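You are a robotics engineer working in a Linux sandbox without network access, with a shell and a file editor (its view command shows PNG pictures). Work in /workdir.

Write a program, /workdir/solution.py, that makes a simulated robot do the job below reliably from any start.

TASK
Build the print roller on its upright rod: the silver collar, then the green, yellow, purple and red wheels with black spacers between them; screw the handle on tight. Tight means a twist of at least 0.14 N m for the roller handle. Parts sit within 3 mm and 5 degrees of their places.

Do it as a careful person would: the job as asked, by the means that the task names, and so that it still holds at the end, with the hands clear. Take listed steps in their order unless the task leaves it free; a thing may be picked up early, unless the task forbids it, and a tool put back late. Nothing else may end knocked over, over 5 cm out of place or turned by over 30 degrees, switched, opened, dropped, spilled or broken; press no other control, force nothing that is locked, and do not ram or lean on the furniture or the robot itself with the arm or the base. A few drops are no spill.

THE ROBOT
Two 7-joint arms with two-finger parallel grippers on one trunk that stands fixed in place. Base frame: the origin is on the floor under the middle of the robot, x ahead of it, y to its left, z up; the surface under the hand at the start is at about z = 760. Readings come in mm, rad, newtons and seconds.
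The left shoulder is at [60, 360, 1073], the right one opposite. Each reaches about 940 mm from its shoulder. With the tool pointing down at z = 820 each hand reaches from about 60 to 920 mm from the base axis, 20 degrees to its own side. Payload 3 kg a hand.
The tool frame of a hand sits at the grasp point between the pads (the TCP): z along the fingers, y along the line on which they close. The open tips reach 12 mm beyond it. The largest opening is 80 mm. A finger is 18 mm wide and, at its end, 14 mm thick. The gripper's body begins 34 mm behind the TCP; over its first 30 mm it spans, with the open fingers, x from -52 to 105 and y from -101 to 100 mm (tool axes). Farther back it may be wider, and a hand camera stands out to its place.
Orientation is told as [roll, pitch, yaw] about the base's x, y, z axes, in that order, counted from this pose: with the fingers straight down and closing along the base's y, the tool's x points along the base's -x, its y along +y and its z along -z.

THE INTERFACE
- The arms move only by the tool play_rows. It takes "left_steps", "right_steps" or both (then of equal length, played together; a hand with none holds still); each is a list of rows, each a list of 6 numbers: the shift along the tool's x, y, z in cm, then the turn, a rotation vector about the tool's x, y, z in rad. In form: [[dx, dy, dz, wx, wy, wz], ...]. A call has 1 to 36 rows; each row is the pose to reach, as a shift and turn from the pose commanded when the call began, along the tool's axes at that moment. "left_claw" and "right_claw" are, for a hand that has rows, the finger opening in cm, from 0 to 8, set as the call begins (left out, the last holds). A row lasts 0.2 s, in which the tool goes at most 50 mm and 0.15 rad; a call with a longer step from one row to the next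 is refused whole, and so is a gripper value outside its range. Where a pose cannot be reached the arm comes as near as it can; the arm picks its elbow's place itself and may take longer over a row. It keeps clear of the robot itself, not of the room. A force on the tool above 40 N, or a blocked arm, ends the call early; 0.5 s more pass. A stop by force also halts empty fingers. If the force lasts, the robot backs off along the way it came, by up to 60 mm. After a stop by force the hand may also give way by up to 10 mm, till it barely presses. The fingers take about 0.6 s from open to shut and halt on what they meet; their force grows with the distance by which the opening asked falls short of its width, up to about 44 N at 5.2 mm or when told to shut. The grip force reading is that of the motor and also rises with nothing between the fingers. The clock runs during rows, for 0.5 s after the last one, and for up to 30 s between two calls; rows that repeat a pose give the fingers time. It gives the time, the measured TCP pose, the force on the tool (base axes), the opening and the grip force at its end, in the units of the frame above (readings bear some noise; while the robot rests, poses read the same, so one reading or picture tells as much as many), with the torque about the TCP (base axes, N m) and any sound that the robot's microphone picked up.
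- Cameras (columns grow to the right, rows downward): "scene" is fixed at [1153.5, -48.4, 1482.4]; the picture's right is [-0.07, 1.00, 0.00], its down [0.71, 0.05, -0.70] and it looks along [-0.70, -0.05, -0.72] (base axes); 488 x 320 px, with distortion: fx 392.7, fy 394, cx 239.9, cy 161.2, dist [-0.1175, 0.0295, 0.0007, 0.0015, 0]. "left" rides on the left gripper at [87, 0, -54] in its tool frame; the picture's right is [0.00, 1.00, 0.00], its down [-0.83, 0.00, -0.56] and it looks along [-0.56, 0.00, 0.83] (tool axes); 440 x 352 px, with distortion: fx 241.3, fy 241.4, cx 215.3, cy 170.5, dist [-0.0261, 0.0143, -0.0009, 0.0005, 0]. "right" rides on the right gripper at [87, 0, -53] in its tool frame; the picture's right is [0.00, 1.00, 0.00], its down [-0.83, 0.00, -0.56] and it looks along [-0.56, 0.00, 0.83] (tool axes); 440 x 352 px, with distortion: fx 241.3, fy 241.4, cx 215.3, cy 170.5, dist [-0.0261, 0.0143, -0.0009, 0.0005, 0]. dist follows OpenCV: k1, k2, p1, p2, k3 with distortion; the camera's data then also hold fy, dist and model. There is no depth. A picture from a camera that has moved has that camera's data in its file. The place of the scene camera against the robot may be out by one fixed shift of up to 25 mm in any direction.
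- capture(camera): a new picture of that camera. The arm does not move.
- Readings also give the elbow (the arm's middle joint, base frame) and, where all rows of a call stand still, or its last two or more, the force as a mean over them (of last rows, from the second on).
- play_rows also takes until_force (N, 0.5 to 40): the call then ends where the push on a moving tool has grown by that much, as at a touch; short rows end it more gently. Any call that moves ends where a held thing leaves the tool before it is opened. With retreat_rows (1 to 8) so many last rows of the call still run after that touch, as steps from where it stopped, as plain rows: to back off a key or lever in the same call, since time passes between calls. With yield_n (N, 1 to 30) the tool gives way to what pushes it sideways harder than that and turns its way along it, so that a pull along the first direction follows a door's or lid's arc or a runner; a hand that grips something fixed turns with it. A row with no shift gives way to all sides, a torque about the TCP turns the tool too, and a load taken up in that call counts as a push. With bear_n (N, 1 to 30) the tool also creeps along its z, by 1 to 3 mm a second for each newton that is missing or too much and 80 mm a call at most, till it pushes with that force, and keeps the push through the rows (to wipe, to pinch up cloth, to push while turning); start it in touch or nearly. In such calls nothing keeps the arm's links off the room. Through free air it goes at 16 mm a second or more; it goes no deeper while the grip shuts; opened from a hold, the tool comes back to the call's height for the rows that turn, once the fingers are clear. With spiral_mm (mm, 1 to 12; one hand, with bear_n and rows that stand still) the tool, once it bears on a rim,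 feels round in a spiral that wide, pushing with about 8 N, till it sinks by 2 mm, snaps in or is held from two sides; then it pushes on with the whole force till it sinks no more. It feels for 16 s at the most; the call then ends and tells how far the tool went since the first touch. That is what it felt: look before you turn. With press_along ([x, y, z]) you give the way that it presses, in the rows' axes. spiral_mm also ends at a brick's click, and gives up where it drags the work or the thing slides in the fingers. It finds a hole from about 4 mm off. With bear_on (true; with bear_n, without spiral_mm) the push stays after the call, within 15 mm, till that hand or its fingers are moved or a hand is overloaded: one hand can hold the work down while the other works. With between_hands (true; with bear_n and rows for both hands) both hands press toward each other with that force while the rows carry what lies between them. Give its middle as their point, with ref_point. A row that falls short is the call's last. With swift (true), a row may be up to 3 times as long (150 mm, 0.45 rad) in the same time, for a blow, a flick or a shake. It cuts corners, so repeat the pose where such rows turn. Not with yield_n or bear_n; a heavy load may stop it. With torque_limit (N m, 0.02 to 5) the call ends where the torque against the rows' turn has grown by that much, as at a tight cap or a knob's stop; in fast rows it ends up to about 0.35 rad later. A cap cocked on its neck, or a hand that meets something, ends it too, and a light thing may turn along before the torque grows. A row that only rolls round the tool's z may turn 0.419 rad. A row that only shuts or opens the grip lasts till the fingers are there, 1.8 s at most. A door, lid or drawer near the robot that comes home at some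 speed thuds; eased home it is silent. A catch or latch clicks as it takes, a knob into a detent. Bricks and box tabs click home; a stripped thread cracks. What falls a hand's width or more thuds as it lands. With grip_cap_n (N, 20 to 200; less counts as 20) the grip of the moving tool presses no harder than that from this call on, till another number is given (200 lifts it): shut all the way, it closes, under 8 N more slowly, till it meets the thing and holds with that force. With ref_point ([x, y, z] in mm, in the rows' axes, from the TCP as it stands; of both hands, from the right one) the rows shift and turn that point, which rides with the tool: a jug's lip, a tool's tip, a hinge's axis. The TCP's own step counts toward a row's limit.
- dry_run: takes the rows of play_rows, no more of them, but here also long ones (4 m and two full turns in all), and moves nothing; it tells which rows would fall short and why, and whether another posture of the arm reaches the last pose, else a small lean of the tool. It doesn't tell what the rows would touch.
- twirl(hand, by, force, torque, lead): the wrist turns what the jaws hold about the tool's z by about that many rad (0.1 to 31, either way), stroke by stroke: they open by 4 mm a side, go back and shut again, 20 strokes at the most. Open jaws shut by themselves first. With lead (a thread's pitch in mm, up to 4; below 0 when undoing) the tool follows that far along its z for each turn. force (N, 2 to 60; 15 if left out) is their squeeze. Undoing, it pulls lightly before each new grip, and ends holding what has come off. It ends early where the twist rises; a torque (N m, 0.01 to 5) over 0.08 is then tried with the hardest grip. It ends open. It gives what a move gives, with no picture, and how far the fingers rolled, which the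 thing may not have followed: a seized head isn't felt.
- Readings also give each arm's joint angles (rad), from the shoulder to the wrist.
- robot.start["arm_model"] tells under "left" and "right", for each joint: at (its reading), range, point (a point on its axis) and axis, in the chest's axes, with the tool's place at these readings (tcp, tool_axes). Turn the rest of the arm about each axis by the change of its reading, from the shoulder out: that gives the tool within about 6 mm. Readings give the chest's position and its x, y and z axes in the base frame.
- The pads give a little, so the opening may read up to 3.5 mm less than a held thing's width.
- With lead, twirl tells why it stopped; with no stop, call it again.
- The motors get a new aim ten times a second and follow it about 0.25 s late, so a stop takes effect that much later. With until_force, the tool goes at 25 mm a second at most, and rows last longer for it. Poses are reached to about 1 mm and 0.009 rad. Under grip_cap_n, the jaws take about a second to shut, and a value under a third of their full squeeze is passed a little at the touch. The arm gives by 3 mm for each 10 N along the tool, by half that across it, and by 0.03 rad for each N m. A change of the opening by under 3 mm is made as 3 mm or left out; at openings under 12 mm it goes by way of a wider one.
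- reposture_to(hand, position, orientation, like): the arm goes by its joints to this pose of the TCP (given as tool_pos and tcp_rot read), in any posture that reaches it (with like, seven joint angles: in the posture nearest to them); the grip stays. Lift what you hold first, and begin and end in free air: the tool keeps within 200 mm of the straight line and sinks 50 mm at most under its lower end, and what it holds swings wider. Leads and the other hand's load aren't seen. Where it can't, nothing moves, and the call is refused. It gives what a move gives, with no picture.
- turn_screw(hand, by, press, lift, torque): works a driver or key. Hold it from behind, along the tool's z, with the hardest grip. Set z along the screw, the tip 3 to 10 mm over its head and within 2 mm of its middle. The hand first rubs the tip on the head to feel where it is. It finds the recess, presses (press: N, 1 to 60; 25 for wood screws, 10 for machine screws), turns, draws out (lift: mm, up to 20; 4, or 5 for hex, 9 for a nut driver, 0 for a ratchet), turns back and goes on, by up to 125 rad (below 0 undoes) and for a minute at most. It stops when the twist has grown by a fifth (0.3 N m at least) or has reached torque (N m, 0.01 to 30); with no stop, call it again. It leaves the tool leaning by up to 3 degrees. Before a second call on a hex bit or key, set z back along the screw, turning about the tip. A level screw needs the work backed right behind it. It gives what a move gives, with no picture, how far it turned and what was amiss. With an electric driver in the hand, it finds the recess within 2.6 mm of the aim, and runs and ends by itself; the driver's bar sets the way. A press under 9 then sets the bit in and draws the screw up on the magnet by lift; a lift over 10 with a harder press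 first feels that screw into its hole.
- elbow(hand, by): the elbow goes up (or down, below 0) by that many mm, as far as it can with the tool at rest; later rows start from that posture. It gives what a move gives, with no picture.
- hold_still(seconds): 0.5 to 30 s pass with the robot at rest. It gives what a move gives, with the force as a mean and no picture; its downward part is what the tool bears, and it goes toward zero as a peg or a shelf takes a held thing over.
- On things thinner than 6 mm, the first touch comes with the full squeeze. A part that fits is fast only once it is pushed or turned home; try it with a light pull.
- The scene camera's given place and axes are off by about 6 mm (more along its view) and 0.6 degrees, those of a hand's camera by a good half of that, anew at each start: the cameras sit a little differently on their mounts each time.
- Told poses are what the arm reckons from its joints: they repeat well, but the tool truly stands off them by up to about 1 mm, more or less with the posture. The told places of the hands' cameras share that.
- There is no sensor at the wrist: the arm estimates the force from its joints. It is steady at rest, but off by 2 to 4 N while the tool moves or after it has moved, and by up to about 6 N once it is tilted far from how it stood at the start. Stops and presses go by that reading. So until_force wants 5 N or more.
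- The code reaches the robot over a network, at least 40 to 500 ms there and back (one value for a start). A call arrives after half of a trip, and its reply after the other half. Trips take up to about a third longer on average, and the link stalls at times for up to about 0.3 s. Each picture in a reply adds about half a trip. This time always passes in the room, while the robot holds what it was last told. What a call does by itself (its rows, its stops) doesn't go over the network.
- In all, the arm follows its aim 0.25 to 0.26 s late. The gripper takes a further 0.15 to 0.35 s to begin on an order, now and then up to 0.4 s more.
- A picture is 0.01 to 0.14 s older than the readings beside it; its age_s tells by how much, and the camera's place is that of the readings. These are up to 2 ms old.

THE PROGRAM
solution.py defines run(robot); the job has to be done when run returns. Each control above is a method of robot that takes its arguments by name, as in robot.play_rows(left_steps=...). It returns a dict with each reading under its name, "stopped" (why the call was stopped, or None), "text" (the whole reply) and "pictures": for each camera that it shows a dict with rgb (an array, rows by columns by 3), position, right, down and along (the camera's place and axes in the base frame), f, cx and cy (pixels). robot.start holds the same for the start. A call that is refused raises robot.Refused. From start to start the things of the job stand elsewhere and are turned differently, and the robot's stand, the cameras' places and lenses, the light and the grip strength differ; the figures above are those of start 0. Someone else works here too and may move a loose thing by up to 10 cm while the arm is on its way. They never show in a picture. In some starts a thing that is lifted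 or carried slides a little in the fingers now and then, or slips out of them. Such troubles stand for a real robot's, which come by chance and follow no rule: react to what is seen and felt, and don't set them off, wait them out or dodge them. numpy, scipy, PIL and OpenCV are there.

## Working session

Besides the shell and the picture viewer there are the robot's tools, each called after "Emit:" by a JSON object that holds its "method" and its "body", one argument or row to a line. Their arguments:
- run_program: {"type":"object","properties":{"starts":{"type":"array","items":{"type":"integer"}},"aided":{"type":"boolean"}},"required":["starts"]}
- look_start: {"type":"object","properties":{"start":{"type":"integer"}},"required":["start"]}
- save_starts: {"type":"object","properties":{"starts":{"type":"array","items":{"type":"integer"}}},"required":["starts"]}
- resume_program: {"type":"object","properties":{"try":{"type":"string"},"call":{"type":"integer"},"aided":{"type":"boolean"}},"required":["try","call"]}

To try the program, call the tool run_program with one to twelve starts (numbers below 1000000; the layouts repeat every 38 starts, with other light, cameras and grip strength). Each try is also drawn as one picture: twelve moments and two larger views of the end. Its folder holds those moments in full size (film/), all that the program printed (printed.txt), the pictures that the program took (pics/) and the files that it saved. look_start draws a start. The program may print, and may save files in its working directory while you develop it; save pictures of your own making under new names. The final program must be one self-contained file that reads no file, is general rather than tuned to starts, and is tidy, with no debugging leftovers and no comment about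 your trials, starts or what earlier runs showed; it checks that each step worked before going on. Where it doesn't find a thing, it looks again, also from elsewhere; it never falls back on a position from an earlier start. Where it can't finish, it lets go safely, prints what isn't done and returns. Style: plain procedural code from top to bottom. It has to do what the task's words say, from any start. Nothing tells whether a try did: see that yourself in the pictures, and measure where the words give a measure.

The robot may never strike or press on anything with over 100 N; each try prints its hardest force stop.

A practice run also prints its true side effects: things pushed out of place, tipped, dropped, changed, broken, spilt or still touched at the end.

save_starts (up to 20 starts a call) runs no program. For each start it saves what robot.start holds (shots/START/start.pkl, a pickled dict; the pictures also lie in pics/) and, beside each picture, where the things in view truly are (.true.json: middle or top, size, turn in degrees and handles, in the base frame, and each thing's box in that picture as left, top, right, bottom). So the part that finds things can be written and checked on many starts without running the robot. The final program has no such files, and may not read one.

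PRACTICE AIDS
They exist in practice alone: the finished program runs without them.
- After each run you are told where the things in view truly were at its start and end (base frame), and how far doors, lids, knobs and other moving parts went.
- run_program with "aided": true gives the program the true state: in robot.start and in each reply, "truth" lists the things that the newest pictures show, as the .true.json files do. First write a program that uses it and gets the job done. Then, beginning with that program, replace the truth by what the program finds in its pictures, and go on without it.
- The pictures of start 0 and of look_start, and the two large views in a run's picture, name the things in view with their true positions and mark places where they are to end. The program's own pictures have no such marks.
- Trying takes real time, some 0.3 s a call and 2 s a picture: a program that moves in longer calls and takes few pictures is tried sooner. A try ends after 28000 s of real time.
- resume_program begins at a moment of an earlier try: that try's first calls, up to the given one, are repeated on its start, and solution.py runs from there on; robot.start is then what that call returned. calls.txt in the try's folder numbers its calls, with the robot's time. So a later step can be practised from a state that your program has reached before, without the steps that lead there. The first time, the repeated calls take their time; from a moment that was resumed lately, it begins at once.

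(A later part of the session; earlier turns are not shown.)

Emit:
{"method": "run_program", "body": {
  "starts": [1,4,9,14,5,19],
  "aided": true
}}

```text
start 1: the program ran to its end; ended at 664 s after 323 calls; force stops 0; side effects: none; picture: runs/018_start1/film.png
truly, at the start (base frame, mm): collar middle [515.0, -292.0, 774.0], turned -84.0 degrees; print wheel middle [645.0, -300.0, 779.0], turned -90.0 degrees; spacer ring middle [522.0, -187.0, 774.0], turned 96.0 degrees; print wheel middle [640.0, 100.0, 779.0], turned -90.0 degrees; spacer ring middle [514.0, 76.0, 774.0], turned 124.0 degrees; print wheel middle [633.0, -207.0, 779.0], turned -115.0 degrees; spacer ring middle [584.0, 174.0, 774.0], turned 95.0 degrees; print wheel middle [635.0, 10.0, 779.0], turned -90.0 degrees; roller handle middle [485.0, -137.0, 784.0], turned -99.0 degrees; bottle cap middle [770.0, 100.0, 766.0], turned -90.0 degrees; roller rod middle [645.0, -100.0, 870.0], turned -90.0 degrees; paint jar lid middle [840.0, 115.0, 765.0], turned -70.0 degrees; blank drawing sheet middle [795.0, 285.0, 760.0], its own corners [[714.0, 384.0, 760.0], [729.0, 175.0, 760.0], [876.0, 185.0, 760.0], [862.0, 395.0, 760.0]], 100% lying open; paint jar lid middle [915.0, 85.0, 794.0], turned -80.0 degrees; white paint jar middle [915.0, 85.0, 779.0], turned -80.0 degrees; roller work board middle [575.0, -100.0, 782.0], turned -90.0 degrees
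truly, at the end (base frame, mm): print wheel middle [646.0, -99.0, 859.0], turned -76.0 degrees; print wheel middle [646.0, -100.0, 889.0], turned -112.0 degrees; print wheel middle [646.0, -100.0, 919.0], turned -150.0 degrees; print wheel middle [645.0, -100.0, 949.0], turned -121.0 degrees; roller handle middle [646.0, -100.0, 995.0], turned -151.0 degrees; postcard-size canvas board middle [765.0, 525.0, 762.0], turned -95.0 degrees
Done: the roller is built and its handle is tight.
real 2041 s, cpu 41 s, 55 pictures

start 4: the program ran to its end; ended at 553 s after 269 calls; force stops 0; side effects: none; picture: runs/018_start4/film.png
truly, at the start (base frame, mm): collar middle [535.0, -195.0, 774.0], turned -90.0 degrees; print wheel middle [645.0, -200.0, 779.0], turned -90.0 degrees; spacer ring middle [556.0, -85.0, 774.0], turned -110.0 degrees; print wheel middle [629.0, 273.0, 779.0], turned -26.0 degrees; spacer ring middle [499.0, -261.0, 774.0], turned -167.0 degrees; print wheel middle [645.0, -110.0, 779.0], turned -90.0 degrees; spacer ring middle [518.0, 127.0, 774.0], turned -115.0 degrees; print wheel middle [641.0, 115.0, 779.0], turned -166.0 degrees; roller handle middle [551.0, -25.0, 784.0], turned 116.0 degrees; roller rod middle [645.0, 0.0, 870.0], turned -90.0 degrees; roller work board middle [575.0, 0.0, 782.0], turned -90.0 degrees; bottle cap middle [770.0, 200.0, 766.0], turned -90.0 degrees
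truly, at the end (base frame, mm): print wheel middle [643.0, 0.0, 859.0], turned -24.0 degrees; print wheel middle [643.0, 0.0, 889.0], turned -39.0 degrees; print wheel middle [643.0, 0.0, 919.0], turned 133.0 degrees; print wheel middle [643.0, 0.0, 949.0], turned -164.0 degrees; roller handle middle [643.0, 0.0, 995.0], turned 112.0 degrees; sponge middle [780.0, -560.0, 776.0]
Done: the roller is built and its handle is tight.
real 1847 s, cpu 34 s, 47 pictures

start 9: the program ran to its end; ended at 70 s after 26 calls; force stops 0; side effects: none; picture: runs/018_start9/film.png
truly, at the start (base frame, mm): collar middle [573.0, -148.0, 774.0], turned -169.0 degrees; print wheel middle [645.0, -150.0, 779.0], turned -90.0 degrees; spacer ring middle [535.0, 149.0, 774.0], turned 22.0 degrees; print wheel middle [640.0, 250.0, 779.0], turned -90.0 degrees; spacer ring middle [645.0, -228.0, 774.0], turned 31.0 degrees; print wheel middle [645.0, -60.0, 779.0], turned -90.0 degrees; spacer ring middle [699.0, 48.0, 771.0], turned 150.0 degrees; print wheel middle [616.0, 139.0, 779.0], turned 34.0 degrees; roller handle middle [518.0, -199.0, 784.0], turned 77.0 degrees; roller rod middle [645.0, 50.0, 870.0], turned -90.0 degrees; roller work board middle [575.0, 50.0, 782.0], turned -90.0 degrees; bottle cap middle [770.0, 250.0, 766.0], turned -90.0 degrees
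truly, at the end (base frame, mm): collar middle [573.0, -148.0, 774.0], turned -169.0 degrees; print wheel middle [645.0, -150.0, 779.0], turned -90.0 degrees; spacer ring middle [535.0, 149.0, 774.0], turned 22.0 degrees; print wheel middle [640.0, 250.0, 779.0], turned -90.0 degrees; spacer ring middle [645.0, -228.0, 774.0], turned 31.0 degrees; print wheel middle [645.0, -60.0, 779.0], turned -90.0 degrees; spacer ring middle [699.0, 48.0, 771.0], turned 150.0 degrees; print wheel middle [616.0, 139.0, 779.0], turned 34.0 degrees; roller handle middle [518.0, -199.0, 784.0], turned 77.0 degrees; sponge middle [780.0, -510.0, 776.0]
Stopped: there is no room to grip the spacer. Not done: put on the collar, put on the green wheel, put on the spacer, put on the yellow wheel, put on the spacer, put on the purple wheel, put on the spacer, put on the red wheel, put on the handle, screw the handle tight.
real 70 s, cpu 17 s, 8 pictures

start 14: the program ran to its end; ended at 314 s after 170 calls; force stops 0; side effects: none; picture: runs/018_start14/film.png
truly, at the start (base frame, mm): collar middle [585.0, -145.0, 774.0], turned -90.0 degrees; print wheel middle [695.0, -150.0, 779.0], turned -90.0 degrees; spacer ring middle [561.0, -41.0, 774.0], turned -103.0 degrees; print wheel middle [690.0, 250.0, 779.0], turned -90.0 degrees; spacer ring middle [527.0, 93.0, 774.0], turned 176.0 degrees; print wheel middle [713.0, -51.0, 779.0], turned -89.0 degrees; spacer ring middle [747.0, 104.0, 772.0], turned 88.0 degrees; print wheel middle [685.0, 160.0, 779.0], turned -90.0 degrees; roller handle middle [576.0, 13.0, 784.0], turned -145.0 degrees; roller rod middle [695.0, 50.0, 870.0], turned -90.0 degrees; roller work board middle [625.0, 50.0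, 782.0], turned -90.0 degrees; wide flat paintbrush middle [813.0, -70.0, 794.0], turned 65.0 degrees; spare mixing cup middle [860.0, -255.0, 775.0], turned -50.0 degrees
truly, at the end (base frame, mm): collar middle [695.0, 50.0, 844.0], turned -79.0 degrees; print wheel middle [695.0, 50.0, 859.0], turned -80.0 degrees; print wheel middle [695.0, 50.0, 889.0], turned -107.0 degrees; print wheel middle [695.0, 50.0, 919.0], turned -105.0 degrees; spacer ring middle [747.0, 104.0, 772.0], turned 88.0 degrees; print wheel middle [685.0, 160.0, 779.0], turned -90.0 degrees; roller handle middle [578.0, 10.0, 784.0], turned -70.0 degrees
Stopped: the spacer could not be picked up. Not done: put on the spacer, put on the red wheel, put on the handle, screw the handle tight.
real 436 s, cpu 38 s, 39 pictures

start 5: the program ran to its end; ended at 673 s after 309 calls; force stops 0; side effects: none; picture: runs/018_start5/film.png
truly, at the start (base frame, mm): collar middle [685.0, -195.0, 774.0], turned -90.0 degrees; print wheel middle [801.0, -208.0, 779.0], turned -84.0 degrees; spacer ring middle [611.0, -171.0, 774.0], turned -76.0 degrees; print wheel middle [785.0, 224.0, 779.0], turned 39.0 degrees; spacer ring middle [730.0, -269.0, 774.0], turned -35.0 degrees; print wheel middle [812.0, -124.0, 779.0], turned 2.0 degrees; spacer ring middle [677.0, -87.0, 774.0], turned -63.0 degrees; print wheel middle [785.0, 110.0, 779.0], turned -90.0 degrees; roller handle middle [664.0, 57.0, 784.0], turned -150.0 degrees; roller rod middle [795.0, 0.0, 870.0], turned -90.0 degrees; roller work board middle [725.0, 0.0, 782.0], turned -90.0 degrees
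truly, at the end (base frame, mm): print wheel middle [795.0, 0.0, 859.0], turned -34.0 degrees; print wheel middle [795.0, 0.0, 889.0], turned 15.0 degrees; print wheel middle [795.0, 0.0, 919.0], turned -20.0 degrees; print wheel middle [795.0, 0.0, 949.0], turned -87.0 degrees; roller handle middle [795.0, 0.0, 995.0], turned 85.0 degrees
Done: the roller is built and its handle is tight.
real 2501 s, cpu 29 s, 47 pictures

start 19: the program ran to its end; ended at 579 s after 282 calls; force stops 0; side effects: none; picture: runs/018_start19/film.png
truly, at the start (base frame, mm): collar middle [607.0, -243.0, 774.0], turned 24.0 degrees; print wheel middle [693.0, -228.0, 779.0], turned -45.0 degrees; spacer ring middle [511.0, 117.0, 774.0], turned -111.0 degrees; print wheel middle [709.0, 239.0, 777.0], turned -104.0 degrees; spacer ring middle [524.0, -18.0, 774.0], turned 165.0 degrees; print wheel middle [702.0, -141.0, 779.0], turned -160.0 degrees; spacer ring middle [752.0, 43.0, 770.0], turned -69.0 degrees; print wheel middle [685.0, 60.0, 779.0], turned -90.0 degrees; roller handle middle [510.0, -228.0, 782.0], turned 67.0 degrees; roller rod middle [695.0, -50.0, 870.0], turned -90.0 degrees; wide flat paintbrush middle [813.0, -170.0, 794.0], turned 65.0 degrees; roller work board middle [625.0, -50.0, 782.0], turned -90.0 degrees; spare mixing cup middle [860.0, -355.0, 775.0], turned -50.0 degrees; bottle cap middle [820.0, 150.0, 766.0], turned -90.0 degrees; mixing cup middle [832.0, -136.0, 775.0], turned -90.0 degrees; round paintbrush middle [872.0, -450.0, 771.0], turned 0.0 degrees
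truly, at the end (base frame, mm): print wheel middle [695.0, -50.0, 859.0], turned -1.0 degrees; print wheel middle [694.0, -51.0, 889.0], turned 163.0 degrees; print wheel middle [694.0, -50.0, 919.0], turned 47.0 degrees; print wheel middle [694.0, -50.0, 949.0], turned -98.0 degrees; roller handle middle [694.0, -50.0, 995.0], turned 127.0 degrees
Done: the roller is built and its handle is tight.
real 1691 s, cpu 35 s, 48 pictures
```

View /workdir/runs/018_start1/film.png

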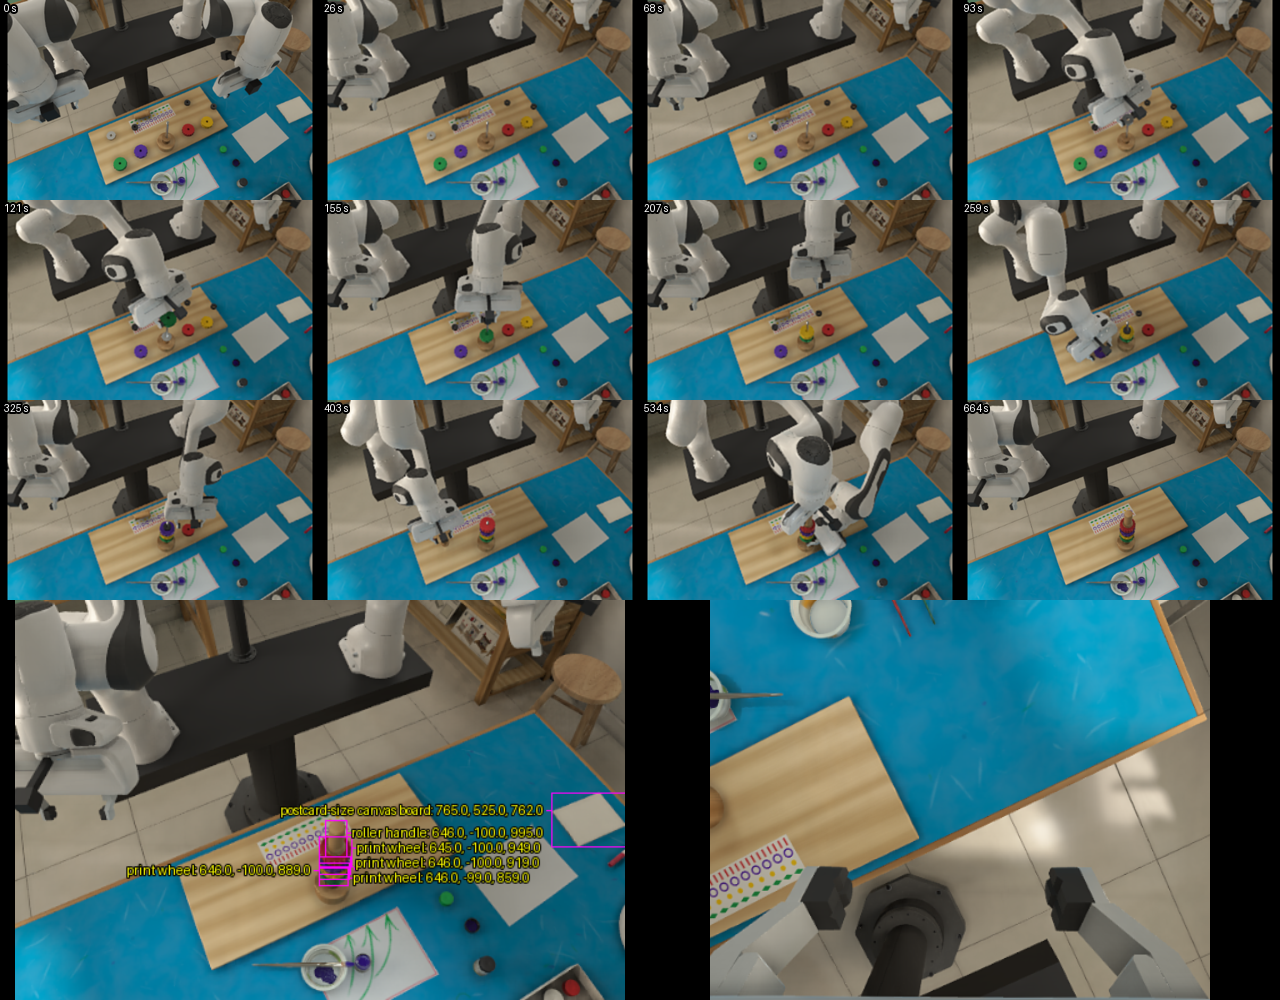

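```bash
cd /workdir; grep -v "^ " runs/018_start1/dbg.txt | grep -v PARTS | cut -c1-170; grep "turn_till\|hold_roller" runs/018_start1/dbg.txt | sed 's/<screw_handle//; s/stopped in row//' | cut -c1-190
```

```text
CAL left 0.89 [2.0, 1.1, 1.4]
CAL right 0.89 [2.6, 3.0, -6.7]
ROD True [645.3, -100.6, 972.0] err [0.3, -0.6, 0.0] tilt 0
GRIP collar right [515.21, -293.14, 785.09, 2.72, 0.52] clear 14.4 score 0.74 [0.0, 0.0, 1.0] err [0.2, -1.1, -0.1] tilt 0
GRIP collar right [515.36, -292.78, 785.09, 2.72, 0.52] clear 14.3 score 0.71 [0.0, 0.0, 1.0] err [0.4, -0.8, -0.0] tilt 0
HELD collar True [-6.0, -0.6, 9.6] pitch 29 tilt 1 err [-0.6, -0.0, 0.1] tilt 0
GRIP collar right [519.17, -286.81, 785.14, 2.72, 0.52] clear 14.9 score 0.76 [0.0, 0.0, 1.0] err [-0.8, 1.2, 0.0] tilt 0
GRIP collar right [520.26, -287.98, 785.09, 2.72, 0.52] clear 14.4 score 0.71 [0.0, 0.0, 1.0] err [0.3, 0.0, -0.0] tilt 0
HELD collar True [-5.8, -0.5, 8.6] pitch 29 tilt 1 err [-0.3, 0.6, -0.8] tilt 0
ROD True [645.6, -100.7, 972.0] err [0.6, -0.7, 0.0] tilt 0
HELD collar True [-5.2, 0.1, 9.0] pitch 29 tilt 2 err [0.1, 0.1, -0.4] tilt 1
TOP collar ([646.3, -100.8, 845.8], 'err [1.3, -0.8, 1.8] tilt 0')
GRIP green right [644.81, -300.71, 785.09, 2.44, 0.52] clear 14.4 score 0.82 [0.0, 0.0, 1.0] err [-0.2, -0.7, -0.1] tilt 0
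GRIP green right [645.33, -301.13, 785.2, 2.44, 0.52] clear 15.1 score 0.81 [0.0, 0.0, 1.0] err [0.3, -1.1, 0.1] tilt 0
HELD green True [-3.5, -0.9, 4.8] pitch 30 tilt 1 err [-0.6, -0.8, -0.8] tilt 0
ROD True [646.0, -100.5, 972.0] err [1.0, -0.5, 0.0] tilt 0
HELD green True [-3.6, 0.5, 4.8] pitch 30 tilt 0 err [0.9, -0.8, -0.3] tilt 0
TOP green ([645.5, -98.7, 863.8], 'err [0.5, 1.3, 4.8] tilt 0')
GRIP spacer left [584.53, 172.45, 785.08, -3.28, 0.52] clear 14.2 score 0.73 [0.0, 0.0, 1.0] err [0.5, -1.6, -0.0] tilt 0
GRIP spacer left [583.0, 172.88, 785.09, -3.28, 0.52] clear 14.4 score 0.74 [0.0, 0.0, 1.0] err [-1.0, -1.1, -0.1] tilt 0
HELD spacer True [-6.2, 1.5, 11.1] pitch 33 tilt 3 err [-2.5, -1.4, -2.9] tilt 0
ROD True [644.7, -101.2, 972.0] err [-0.3, -1.2, 0.0] tilt 0
HELD spacer True [-6.6, -0.3, 11.2] pitch 33 tilt 3 err [-1.5, -0.9, -0.7] tilt 0
TOP spacer ([643.9, -99.7, 880.9], 'err [-1.1, 0.3, 6.9] tilt 0')
GRIP yellow left [638.15, 99.52, 785.09, -3.7, 0.52] clear 14.3 score 0.71 [0.0, 0.0, 1.0] err [-1.8, -0.5, -0.0] tilt 0
GRIP yellow left [640.09, 98.74, 785.07, -3.7, 0.52] clear 13.6 score 0.72 [0.0, 0.0, 1.0] err [0.1, -1.3, -0.0] tilt 0
HELD yellow True [-2.8, -0.0, 4.4] pitch 31 tilt 1 err [0.1, -1.1, -0.2] tilt 0
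ROD True [644.4, -101.3, 972.0] err [-0.6, -1.3, 0.0] tilt 0
HELD yellow True [-3.3, 0.2, 4.5] pitch 31 tilt 1 err [-0.0, -1.4, -0.6] tilt 0
TOP yellow ([643.8, -100.3, 892.4], 'err [-1.2, -0.3, 3.4] tilt 0')
GRIP spacer left [514.46, 75.24, 785.13, -3.42, 0.52] clear 14.9 score 0.80 [0.0, 0.0, 1.0] err [0.5, -0.8, 0.0] tilt 0
GRIP spacer left [512.85, 75.2, 785.09, -3.42, 0.52] clear 14.4 score 0.71 [0.0, 0.0, 1.0] err [-1.1, -0.8, -0.1] tilt 0
HELD spacer True [-5.9, 0.3, 9.0] pitch 30 tilt 1 err [-0.9, -0.5, -1.2] tilt 0
GRIP spacer right [521.74, -186.47, 785.22, -0.91, 0.52] clear 9.8 score 0.73 [0.0, 0.0, 1.0] err [-0.3, 0.5, 0.1] tilt 0
GRIP spacer right [522.52, -187.01, 785.0, -0.91, 0.52] clear 11.2 score 0.69 [0.0, 0.0, 1.0] err [0.5, -0.0, -0.1] tilt 0
HELD spacer True [-6.0, 0.7, 8.9] pitch 31 tilt 2 err [0.7, -0.0, -0.7] tilt 0
ROD True [645.4, -100.5, 972.0] err [0.4, -0.5, 0.0] tilt 0
HELD spacer True [-5.3, 0.2, 9.5] pitch 31 tilt 2 err [0.3, -0.5, 0.2] tilt 1
TOP spacer ([645.6, -99.5, 905.2], 'err [0.6, 0.5, 1.2] tilt 0')
GRIP purple right [633.34, -208.03, 785.06, 3.42, 0.52] clear 12.2 score 0.63 [0.0, 0.0, 1.0] err [0.3, -1.0, -0.0] tilt 0
GRIP purple right [633.1, -207.79, 785.2, 3.42, 0.52] clear 12.2 score 0.67 [0.0, 0.0, 1.0] err [0.1, -0.8, 0.1] tilt 0
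HELD purple True [2.0, 0.3, 4.1] pitch 32 tilt 2 err [3.8, 0.1, 3.9] tilt 0
ROD True [645.2, -100.6, 972.0] err [0.2, -0.6, 0.0] tilt 0
HELD purple True [2.0, -0.1, 3.6] pitch 32 tilt 3 err [2.7, -0.1, 3.7] tilt 1
ROD True [645.6, -100.8, 972.0] err [0.6, -0.8, 0.0] tilt 0
HELD purple True [2.7, 0.8, 4.0] pitch 32 tilt 4 err [3.3, 0.4, 3.9] tilt 1
ROD True [645.3, -100.6, 972.0] err [0.3, -0.6, 0.0] tilt 0
HELD purple True [2.2, -0.2, 3.6] pitch 32 tilt 2 err [3.4, 0.4, 3.8] tilt 0
TOP purple ([645.4, -100.2, 924.2], 'err [0.4, -0.2, 5.2] tilt 0')
GRIP spacer left [545.01, 13.35, 785.09, -3.56, 0.52] clear 14.3 score 0.82 [0.0, 0.0, 1.0] err [0.0, -0.6, -0.0] tilt 0
GRIP spacer left [544.21, 13.51, 785.09, -3.56, 0.52] clear 14.4 score 0.72 [0.0, 0.0, 1.0] err [-0.8, -0.5, -0.2] tilt 0
HELD spacer True [-5.8, 0.8, 10.3] pitch 31 tilt 1 err [-1.6, -1.0, -0.7] tilt 0
ROD True [644.6, -101.2, 972.0] err [-0.4, -1.2, 0.0] tilt 0
HELD spacer True [-6.3, 0.4, 10.6] pitch 30 tilt 0 err [-0.5, -1.0, -1.3] tilt 0
TOP spacer ([644.1, -101.1, 933.6], 'err [-0.9, -1.1, -0.4] tilt 0')
GRIP red left [633.45, 8.74, 785.09, -3.56, 0.52] clear 14.4 score 0.77 [0.0, 0.0, 1.0] err [-1.6, -1.3, -0.1] tilt 0
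GRIP red left [634.38, 8.35, 785.27, -3.56, 0.52] clear 16.5 score 0.80 [0.0, 0.0, 1.0] err [-0.6, -1.6, 0.2] tilt 0
HELD red True [-4.2, -0.7, 5.6] pitch 31 tilt 1 err [-0.7, -1.3, -0.3] tilt 0
ROD True [644.4, -101.0, 972.0] err [-0.6, -1.0, 0.0] tilt 0
HELD red True [-3.9, -0.7, 6.1] pitch 32 tilt 2 err [0.1, -1.4, -0.4] tilt 0
TOP red ([644.1, -101.3, 948.8], 'err [-0.9, -1.3, -0.2] tilt 0')
GRIP handle right [483.8, -149.49, 785.86, 1.39, -0.37] clear 29.2 score 0.55 [-0.18, -0.98, -0.09] err [-2.1, -0.7, -1.6] tilt 94
GRIP handle right [485.81, -146.83, 787.21, 1.4, -0.34] clear 42.4 score 0.59 [-0.17, -0.98, -0.06] err [-0.2, 2.0, -0.1] tilt 94
HELD handle True [-9.9, 0.0, 6.8] pitch 74 tilt 93 err [0.5, 1.4, 0.2] tilt 93
REST [565.7, -253.98, 815.53, -2.09, 1.29]
GRIP handle right [568.26, -250.52, 826.89, 3.14, 0.52] clear 58.6 score 0.60 [0.0, 0.0, 1.0] err [80.3, -113.5, -19.0] tilt 93
GRIP handle right [568.73, -250.89, 826.89, 3.14, 0.52] clear 58.6 score 0.51 [0.0, 0.0, 1.0] err [0.7, -0.9, 0.0] tilt 0
HELD handle True [-12.0, 0.2, 20.3] pitch 30 tilt 0 err [0.2, -0.7, -0.3] tilt 0
ROD True [645.5, -101.3, 972.0] err [0.5, -1.3, 0.0] tilt 0
HELD handle True [-12.7, 0.1, 20.3] pitch 30 tilt 0 err [0.2, -0.7, -0.6] tilt 1
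TOP handle ([645.6, -100.6, 999.0], 'err [0.6, -0.6, -1.0] tilt 0')
HANDLE [646.4, -100.7, 998.1] err [0.4, -0.7, -1.9] tilt 0 [('roller handle', -120.0, [965.0, 1035.0]), ('roller rod', -90.0, [769.0, 972.0])]
TURNED (np.float64(25.595711385518523), True)
HANDLE [646.0, -100.8, 995.7] err [-0.0, -0.8, 0.7] tilt 0 [('roller handle', -151.0, [960.0, 1030.0]), ('roller rod', -120.0, [769.0, 972.0])]
  #245 t424 l set_jaws<hold_roller [480.7, 450.0, 1082.3] [0.0, 0.53, -2.69] F [0.7, 0.7, 1.0] Tz 0.03 gap 49.9  
  #246 t430 l turn_sideways<hold_roller [588.5, 161.8, 1082.0] [-0.0, 0.17, -0.4] F [-0.8, -1.0, -0.3] Tz 0.06 gap 49.9  
  #247 t433 l turn_sideways<hold_roller [636.9, 31.0, 1082.1] [0.0, 0.0, 0.64] F [-0.1, 0.5, 1.5] Tz -0.14 gap 49.9  
  #248 t438 l turn_sideways<hold_roller [640.9, -29.6, 932.4] [-0.03, 1.43, 1.6] F [0.4, -0.4, 0.6] Tz -0.01 gap 49.9  
  #249 t439 l turn_sideways<hold_roller [640.2, -29.0, 821.4] [0.01, 1.43, 1.64] F [1.0, -0.7, 0.3] Tz -0.02 gap 49.9  
  #250 t441 l settle<hold_roller [645.3, -63.6, 820.1] [0.02, 1.43, 1.65] F [-0.4, -0.8, 0.4] Tz 0.02 gap 49.9  
  #251 t442 l settle<hold_roller [641.8, -65.3, 821.0] [-0.0, 1.44, 1.63] F [-1.4, -1.3, 0.9] Tz 0.07 gap 49.9  
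  #252 t443 l settle<hold_roller [643.5, -64.2, 820.0] [-0.04, 1.43, 1.6] F [-0.8, -1.0, -0.5] Tz 0.1 gap 49.9  
  #253 t445 l slide<hold_roller [645.0, -99.4, 820.2] [0.01, 1.43, 1.65] F [-0.5, -1.1, 0.2] Tz 0.26 gap 49.9  
  #254 t447 l set_jaws<hold_roller [644.9, -99.5, 820.3] [0.02, 1.43, 1.65] F [-1.4, -1.5, 0.5] Tz 0.28 gap 25.1  
  #257 t456 r turn_till_tight [499.9, -165.7, 1086.8] [-0.0, 0.13, 1.11] F [1.5, 1.0, -1.1] Tz -0.04 gap 43.9  
  #258 t461 r turn_till_tight [646.2, -100.4, 1056.0] [0.0, -0.01, 1.85] F [2.1, 1.1, -1.2] Tz 0.15 gap 43.9  
  #259 t464 r turn_till_tight [646.3, -100.7, 1056.5] [-0.0, 0.0, -2.76] F [0.0, 0.3, 0.1] Tz 0.12 gap 43.9  
  #260 t465 r settle<turn_till_tight [647.3, -100.7, 1015.9] [0.0, 0.0, -2.78] F [1.2, 1.1, 1.8] Tz 0.06 gap 43.9  
  #261 t466 r settle<turn_till_tight [645.5, -100.8, 1015.8] [0.0, -0.0, -2.76] F [0.4, 2.7, 1.1] Tz 0.11 gap 43.9  
  #262 t467 r settle<turn_till_tight [647.2, -100.1, 1015.6] [0.0, 0.0, -2.76] F [1.9, 2.0, 0.7] Tz 0.16 gap 43.9  
  #263 t469 r set_jaws<turn_till_tight [646.7, -100.1, 1015.9] [0.0, 0.0, -2.76] F [-0.3, 0.7, 0.2] Tz 0.08 gap 26.0  
  #264 t475 r turn_till_tight [646.5, -100.8, 1015.8] [0.0, 0.01, 0.92] F [0.3, 1.5, 0.7] Tz 0.1 gap 26.0  
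  #265 t479 r turn_till_tight [646.0, -100.4, 1015.5] [-0.0, -0.0, -1.09] F [0.1, 1.1, 2.3] Tz 0.07 gap 26.0  
  #266 t481 r set_jaws<turn_till_tight [646.9, -101.2, 1014.9] [0.0, 0.0, -1.09] F [0.4, 1.4, 0.4] Tz 0.16 gap 43.9  
  #267 t486 r settle<turn_till_tight [646.3, -100.1, 1015.3] [-0.0, 0.01, 1.52] F [-0.2, 0.8, -0.2] Tz 0.04 gap 43.9  
  #268 t490 r settle<turn_till_tight [646.7, -101.3, 1016.4] [-0.01, 0.0, -2.77] F [0.7, 1.2, 0.4] Tz 0.11 gap 43.9  
  #269 t491 r settle<turn_till_tight [645.9, -100.5, 1016.4] [0.0, -0.0, -2.77] F [0.7, 1.5, 0.1] Tz 0.11 gap 43.9  
  #270 t493 r set_jaws<turn_till_tight [645.9, -100.6, 1016.4] [0.0, -0.0, -2.77] F [0.6, 1.7, 0.2] Tz 0.12 gap 25.8  
  #271 t500 r turn_till_tight [645.9, -100.8, 1015.9] [0.0, -0.0, 0.92] F [-0.8, 0.5, 3.9] Tz -0.03 gap 25.8  
  #272 t506 r turn_till_tight [646.6, -101.0, 1015.5] [-0.0, -0.0, -1.08] F [-1.0, 1.9, 3.8] Tz -0.01 gap 25.8  
  #273 t508 r set_jaws<turn_till_tight [646.9, -100.2, 1013.6] [-0.0, -0.0, -1.08] F [1.5, 0.8, 1.0] Tz 0.05 gap 43.7  
  #274 t513 r settle<turn_till_tight [646.6, -100.7, 1016.1] [-0.0, -0.0, 1.51] F [0.3, 1.3, 0.0] Tz 0.14 gap 43.7  
  #275 t517 r settle<turn_till_tight [646.3, -100.5, 1015.9] [0.0, 0.0, -2.77] F [1.5, 1.5, 0.5] Tz 0.06 gap 43.7  
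  #276 t518 r set_jaws<turn_till_tight [646.5, -100.6, 1015.6] [0.0, 0.0, -2.77] F [0.9, 2.6, 0.4] Tz -0.05 gap 26.0  
  #277 t522 r turn_till_tight [646.2, -100.9, 1015.2] [0.0, 0.0, 2.5] F [-0.7, 1.3, 1.2] Tz 0.11 gap 26.0 STOP  10 (right hand): the torque grew by the amount asked; the commanded pose is no
  #278 t524 r set_jaws<turn_till_tight [646.2, -101.0, 1015.2] [0.0, 0.0, 2.5] F [-0.6, 1.2, 0.7] Tz 0.08 gap 43.9  
  #279 t526 r settle<turn_till_tight [646.5, -100.7, 1016.4] [-0.0, 0.0, -2.77] F [-0.1, 0.5, 0.9] Tz -0.03 gap 43.9  
  #280 t528 r set_jaws<turn_till_tight [646.5, -100.6, 1016.3] [0.0, 0.0, -2.77] F [-0.2, 0.5, 1.0] Tz -0.02 gap 25.8  
  #281 t530 r turn_till_tight [646.5, -100.8, 1016.3] [0.0, -0.0, 3.05] F [2.2, 0.8, 0.7] Tz 0.17 gap 25.8 STOP  5 (right hand): the torque grew by the amount asked; the commanded pose is no
  #282 t532 r set_jaws<turn_till_tight [646.5, -100.9, 1016.3] [0.0, -0.0, 3.05] F [2.2, 0.8, 0.4] Tz 0.17 gap 43.7  
  #283 t534 r settle<turn_till_tight [646.3, -100.5, 1016.1] [0.0, -0.0, -2.77] F [1.6, 0.6, -0.5] Tz 0.26 gap 43.7  
  #284 t535 r set_jaws<turn_till_tight [646.3, -100.5, 1016.1] [0.0, -0.0, -2.77] F [1.5, 0.6, -0.3] Tz 0.31 gap 26.0  
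  #285 t540 r turn_till_tight [645.7, -100.9, 1015.6] [0.0, -0.0, 0.92] F [-0.8, 0.7, 0.5] Tz 0.08 gap 26.0  
  #286 t546 r turn_till_tight [647.2, -100.4, 1015.3] [-0.0, -0.0, -1.08] F [0.1, -1.0, 3.7] Tz -0.02 gap 26.0  
  #287 t548 r set_jaws<turn_till_tight [646.9, -100.5, 1014.4] [0.0, 0.0, -1.09] F [1.7, -0.3, 1.8] Tz -0.05 gap 43.9  
  #288 t553 r settle<turn_till_tight [646.7, -100.1, 1015.7] [-0.0, 0.01, 1.51] F [0.2, 1.2, 0.8] Tz 0.13 gap 43.9  
  #289 t557 r settle<turn_till_tight [645.8, -101.1, 1016.0] [-0.0, 0.0, -2.77] F [0.4, 0.2, -0.7] Tz 0.08 gap 43.9  
  #290 t558 r settle<turn_till_tight [647.1, -101.1, 1015.6] [0.0, -0.0, -2.77] F [-0.2, 1.1, 0.3] Tz 0.04 gap 43.9  
  #291 t559 r settle<turn_till_tight [646.1, -100.7, 1017.0] [0.0, -0.0, -2.76] F [0.7, 0.3, 0.6] Tz 0.0 gap 43.9  
  #292 t561 r set_jaws<turn_till_tight [646.1, -100.6, 1016.9] [0.0, -0.0, -2.76] F [0.3, 0.1, 0.4] Tz -0.01 gap 25.8  
  #293 t569 r turn_till_tight [646.5, -100.1, 1016.3] [0.0, 0.0, 0.92] F [-0.2, 1.1, 3.3] Tz 0.0 gap 25.8  
  #294 t576 r turn_till_tight [646.0, -101.1, 1016.0] [0.0, 0.0, -1.08] F [-0.6, 1.3, 4.1] Tz 0.14 gap 25.8  
  #295 t578 r set_jaws<turn_till_tight [645.9, -100.9, 1016.0] [0.0, 0.0, -1.08] F [-0.3, 0.8, -1.0] Tz 0.13 gap 43.7  
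  #296 t584 r settle<turn_till_tight [646.6, -100.9, 1014.2] [0.0, 0.0, 1.51] F [1.8, 0.2, 0.8] Tz 0.16 gap 43.7  
  #297 t588 r settle<turn_till_tight [646.4, -100.4, 1015.7] [-0.0, 0.0, -2.76] F [-0.3, 0.8, 1.3] Tz 0.14 gap 43.7  
  #298 t589 r set_jaws<turn_till_tight [646.3, -100.3, 1016.0] [-0.0, 0.0, -2.77] F [0.0, 0.4, 1.9] Tz 0.0 gap 26.0  
  #299 t598 r turn_till_tight [646.5, -100.6, 1015.6] [0.0, 0.0, 0.92] F [-1.0, 0.6, 0.1] Tz 0.1 gap 26.0  
  #300 t604 r turn_till_tight [646.4, -100.9, 1015.2] [-0.0, 0.0, -1.09] F [-2.4, 1.8, 3.0] Tz 0.13 gap 26.0  
  #301 t606 r set_jaws<turn_till_tight [646.3, -101.0, 1014.4] [-0.0, 0.0, -1.08] F [0.6, 0.9, -0.9] Tz 0.3 gap 43.9  
  #302 t611 r settle<turn_till_tight [646.6, -100.8, 1015.5] [-0.0, -0.0, 1.51] F [0.9, 0.4, 0.2] Tz -0.03 gap 43.9  
  #303 t615 r settle<turn_till_tight [646.1, -100.5, 1016.3] [0.0, -0.0, -2.77] F [0.4, 1.4, 0.8] Tz 0.01 gap 43.9  
  #304 t617 r set_jaws<turn_till_tight [646.1, -100.6, 1016.3] [0.0, -0.0, -2.77] F [0.7, 2.2, 1.2] Tz 0.13 gap 26.0  
  #305 t620 r turn_till_tight [646.2, -100.6, 1016.2] [0.0, -0.0, 2.71] F [1.2, 0.3, 0.8] Tz 0.17 gap 26.0 STOP  8 (right hand): the torque grew by the amount asked; the commanded pose is no
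  #306 t620 r turn_till_tight [645.9, -100.5, 1016.2] [0.0, -0.0, 2.52] F [1.2, 1.6, 1.4] Tz 0.28 gap 26.0  
  #307 t622 r set_jaws<turn_till_tight [646.0, -100.6, 1016.2] [0.0, -0.0, 2.52] F [1.4, 1.3, 1.2] Tz 0.12 gap 43.9  
  #308 t625 r settle<turn_till_tight [646.5, -101.2, 1016.2] [-0.0, 0.0, -2.77] F [-1.1, 1.3, 0.7] Tz 0.04 gap 43.9  
  #309 t627 r set_jaws<turn_till_tight [646.4, -100.7, 1016.4] [0.0, 0.0, -2.77] F [-1.1, 1.0, 0.4] Tz -0.02 gap 26.0  
  #310 t628 r turn_till_tight [646.6, -101.0, 1016.4] [0.0, 0.0, -2.81] F [0.9, 0.3, 0.4] Tz -0.15 gap 26.0 STOP  2 (right hand): the torque grew by the amount asked; the commanded pose is n
  #311 t629 r turn_till_tight [646.3, -100.4, 1016.3] [0.0, 0.0, -3.0] F [0.9, 0.4, -0.2] Tz 0.35 gap 26.0  
  #312 t630 r set_jaws<turn_till_tight [646.3, -100.3, 1016.2] [0.0, 0.0, -3.0] F [1.1, 0.4, 0.3] Tz 0.03 gap 43.9  
  #313 t636 r turn_till_tight [646.6, -100.6, 1016.0] [0.0, -0.0, 0.66] F [0.3, 0.9, 0.9] Tz 0.23 gap 43.9  
  #314 t638 r turn_till_tight [500.3, -165.2, 1087.6] [0.0, -0.01, 0.42] F [3.2, -0.3, -1.3] Tz -0.02 gap 43.9  
```

```bash
cd /workdir; ls; wc -l src/*.py dev/shim.py; cat src/10_head.py src/20_motion.py
```

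```text
dev
pics
runs
shots
solution.py
src
start0
   43 src/10_head.py
  136 src/20_motion.py
  144 src/30_vision.py
  263 src/35_find.py
  166 src/40_plan.py
  339 src/50_main.py
   62 dev/shim.py
 1153 total
"""Build the print roller: thread collar, wheels and spacers on the rod, then screw the handle on tight.

Lengths are in mm and angles in rad, in the base frame. A hand's pose is [x, y, z, yaw, pitch]: the jaws
close along a level line, and a positive pitch swings the fingers toward the hand camera's side.
"""
import cv2
import numpy as np
from scipy.spatial.transform import Rotation

UP = np.array([0.0, 0.0, 1.0])
TABLE = 760.0
BOARD = TABLE + 9
BOARD_HALF = np.array([118.0, 280.0])
ROD_OFFSET = 70.0
HOLDER_RADIUS, HOLDER_TOP = 35.0, BOARD + 36
CLUTTER_TOP = TABLE + 40
FLANGE_TOP = BOARD + 70
ROD_TOP = BOARD + 203
TRAVEL = ROD_TOP + 40
LEAN = np.radians(30)
PITCHES = np.radians([30, 15, 0, -12, -23])
STANDING_PITCH = np.radians(74)
THREAD_LEAD = 1.25
SIDE = {"left": 1, "right": -1}
OTHER = {"left": "right", "right": "left"}

SIZE = {"collar": (19.0, 10.0), "spacer": (14.0, 10.0), "green": (26.5, 20.0), "yellow": (26.5, 20.0),
        "purple": (26.5, 20.0), "red": (26.5, 20.0), "handle": (13.0, 70.0)}
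# What the camera sees of each part: turned sections along its axis as (radius, bore, from, to).
SHAPE = {"collar": [(18.8, 4.5, -5, 5)], "spacer": [(13.8, 4.6, -5, 5)],
         "handle": [(16.3, 4.3, -35, -31), (13.0, 0, -31, 34)],
         **{colour: [(24.7, 4.3, -10, 10)] for colour in ("green", "yellow", "purple", "red")}}
ORDER = ["collar", "green", "spacer", "yellow", "spacer", "purple", "spacer", "red", "handle"]

PAD_CORNERS = np.array([[9.0, 9.3, 9.5], [9.0, -1.3, 9.4], [9.0, 9.3, -4.6], [-9.0, 8.5, -5.2], [-9.0, 1.1, -5.0]])
CELL = 1.5
RANDOM = np.random.default_rng(1)

state = {}


class Stuck(Exception):
    """The job cannot be carried on."""


# ---------------------------------------------------------------- moving

def unit(v):
    return v / np.linalg.norm(v, axis=-1, keepdims=True)


def wrap(angle):
    return (angle + np.pi) % (2 * np.pi) - np.pi


def heading(angle):
    return np.array([np.cos(angle), np.sin(angle), 0.0])


def tool_axes(yaw, pitch, roll=0.0):
    """The tool's x, y and z as columns."""
    return Rotation.from_euler("xyz", [roll, pitch, yaw]).as_matrix() * [-1, 1, -1]


def take_readings(reply):
    state["reply"] = reply
    for hand in SIDE:
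        roll, pitch, yaw = reply[hand + "_tcp_rot"]
        axes = tool_axes(yaw, pitch, roll)
        before = state[hand]["pose"][3] if hand in state else 0.0
        yaw = before + wrap(np.arctan2(-axes[0, 1], axes[1, 1]) - before)
        pose = np.r_[reply[hand + "_tool_pos"], yaw, np.arctan2(axes[2, 0], -axes[2, 2])]
        state.setdefault(hand, {}).update(pose=pose, axes=axes, gap=reply[hand + "_finger_gap"],
                                          force=np.array(reply[hand + "_ft_force"]))
    return reply


def pose_of(hand):
    return state[hand]["pose"].copy()


def shifted(pose, shift):
    return np.r_[pose[:3] + shift, pose[3:]]


def shoulder(hand):
    return np.array(state["chest"]) + state["arms"][hand]["point"][0]


def bearing(hand, point):
    away = point[:2] - shoulder(hand)[:2]
    return np.arctan2(away[1], away[0])


def outward_yaw(hand, point):
    """The yaw at which a leaning hand points away from its shoulder, and so reaches farthest."""
    return bearing(hand, point) - SIDE[hand] * 2.9


def spare_reach(hand, pose):
    """By how much the wrist stays short of the stretched arm."""
    along = tool_axes(*pose[3:])[:, 2]
    arm = pose[:3] - 207 * along - shoulder(hand)
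    across = np.linalg.norm(np.cross(arm, along))
    return 715 - np.hypot(across - 88, arm @ along)


def within_reach(hand, pose):
    """The pose, drawn toward the shoulder if the arm is too short for it."""
    for _ in range(3):
        pose = shifted(pose, -max(0.0, 8 - spare_reach(hand, pose)) * heading(bearing(hand, pose)))
    return pose


def play(hand, rows, claw=None, **options):
    if claw is not None:
        options[hand + "_claw"] = float(np.clip(claw, 0, 80)) / 10
    rows = [[float(v) for v in row] for row in rows]
    return take_readings(state["robot"].play_rows(**{hand + "_steps": rows}, **options))["stopped"]


def move(hand, *goals, step=42.0, claw=None, **options):
    """Go through the poses in straight lines. Gives the reason if the arm was stopped on the way."""
    path, last = [], pose_of(hand)
    for goal in goals:
        change = goal - last
        count = int(max(np.linalg.norm(change[:3]) / step, np.hypot(*change[3:]) / 0.12)) + 1
        path += [last + change * k / count for k in range(1, count + 1)]
        last = goal
    for first in range(0, len(path), 22):
        origin, axes = pose_of(hand)[:3], state[hand]["axes"]
        poses = path[first:first + 22]
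        rows = [np.r_[(pose[:3] - origin) @ axes / 10, Rotation.from_matrix(axes.T @ tool_axes(*pose[3:])).as_rotvec()]
                for pose in poses]
        stopped = play(hand, rows, claw, **options)
        left = poses[-1] - pose_of(hand)
        if stopped or np.linalg.norm(left[:3]) > 7 or np.hypot(*left[3:]) > 0.025:
            return stopped or "fell short"
    return None


def slide(hand, shift, step=42.0, **options):
    """Shift the hand in a straight line without turning it."""
    count = min(36, int(np.linalg.norm(shift) / step) + 1)
    rows = [np.r_[np.asarray(shift) @ state[hand]["axes"] * k / count / 10, 0, 0, 0] for k in range(1, count + 1)]
    return play(hand, rows, **options)


def settle(hand, goal):
    """Go to a pose nearby and correct what is left."""
    for _ in range(3):
        left = goal - pose_of(hand)
        if np.linalg.norm(left[:3]) < 0.7 and np.abs(left[3:]).max() < 0.012:
            break
        if move(hand, goal):
            break
    return np.linalg.norm(goal[:3] - pose_of(hand)[:3]) < 2


def set_jaws(hand, opening, **options):
    play(hand, np.zeros((3, 6)), opening, **options)
    return state[hand]["gap"]


def travel(hand, goal, height=TRAVEL, claw=None):
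    """Go to a pose: straight up, across over the rod's top, straight down."""
    here = pose_of(hand)
    rise = shifted(here, UP * max(0.0, height - here[2]))
    over = shifted(goal, UP * max(0.0, height - goal[2]))
    across = [within_reach(hand, rise + (over - rise) * part) for part in np.linspace(0, 1, 5)]
    if rise[2] - here[2] < 1:
        across = across[1:]
    return move(hand, *across, *([goal] if np.linalg.norm(goal - across[-1]) > 1 else []), claw=claw)


def park(hand):
    place = np.array([480.0, SIDE[hand] * 450.0, TRAVEL + 70])
    if np.linalg.norm(pose_of(hand)[:3] - place) > 20:
        travel(hand, np.r_[place, outward_yaw(hand, place), LEAN], TRAVEL + 70)
```

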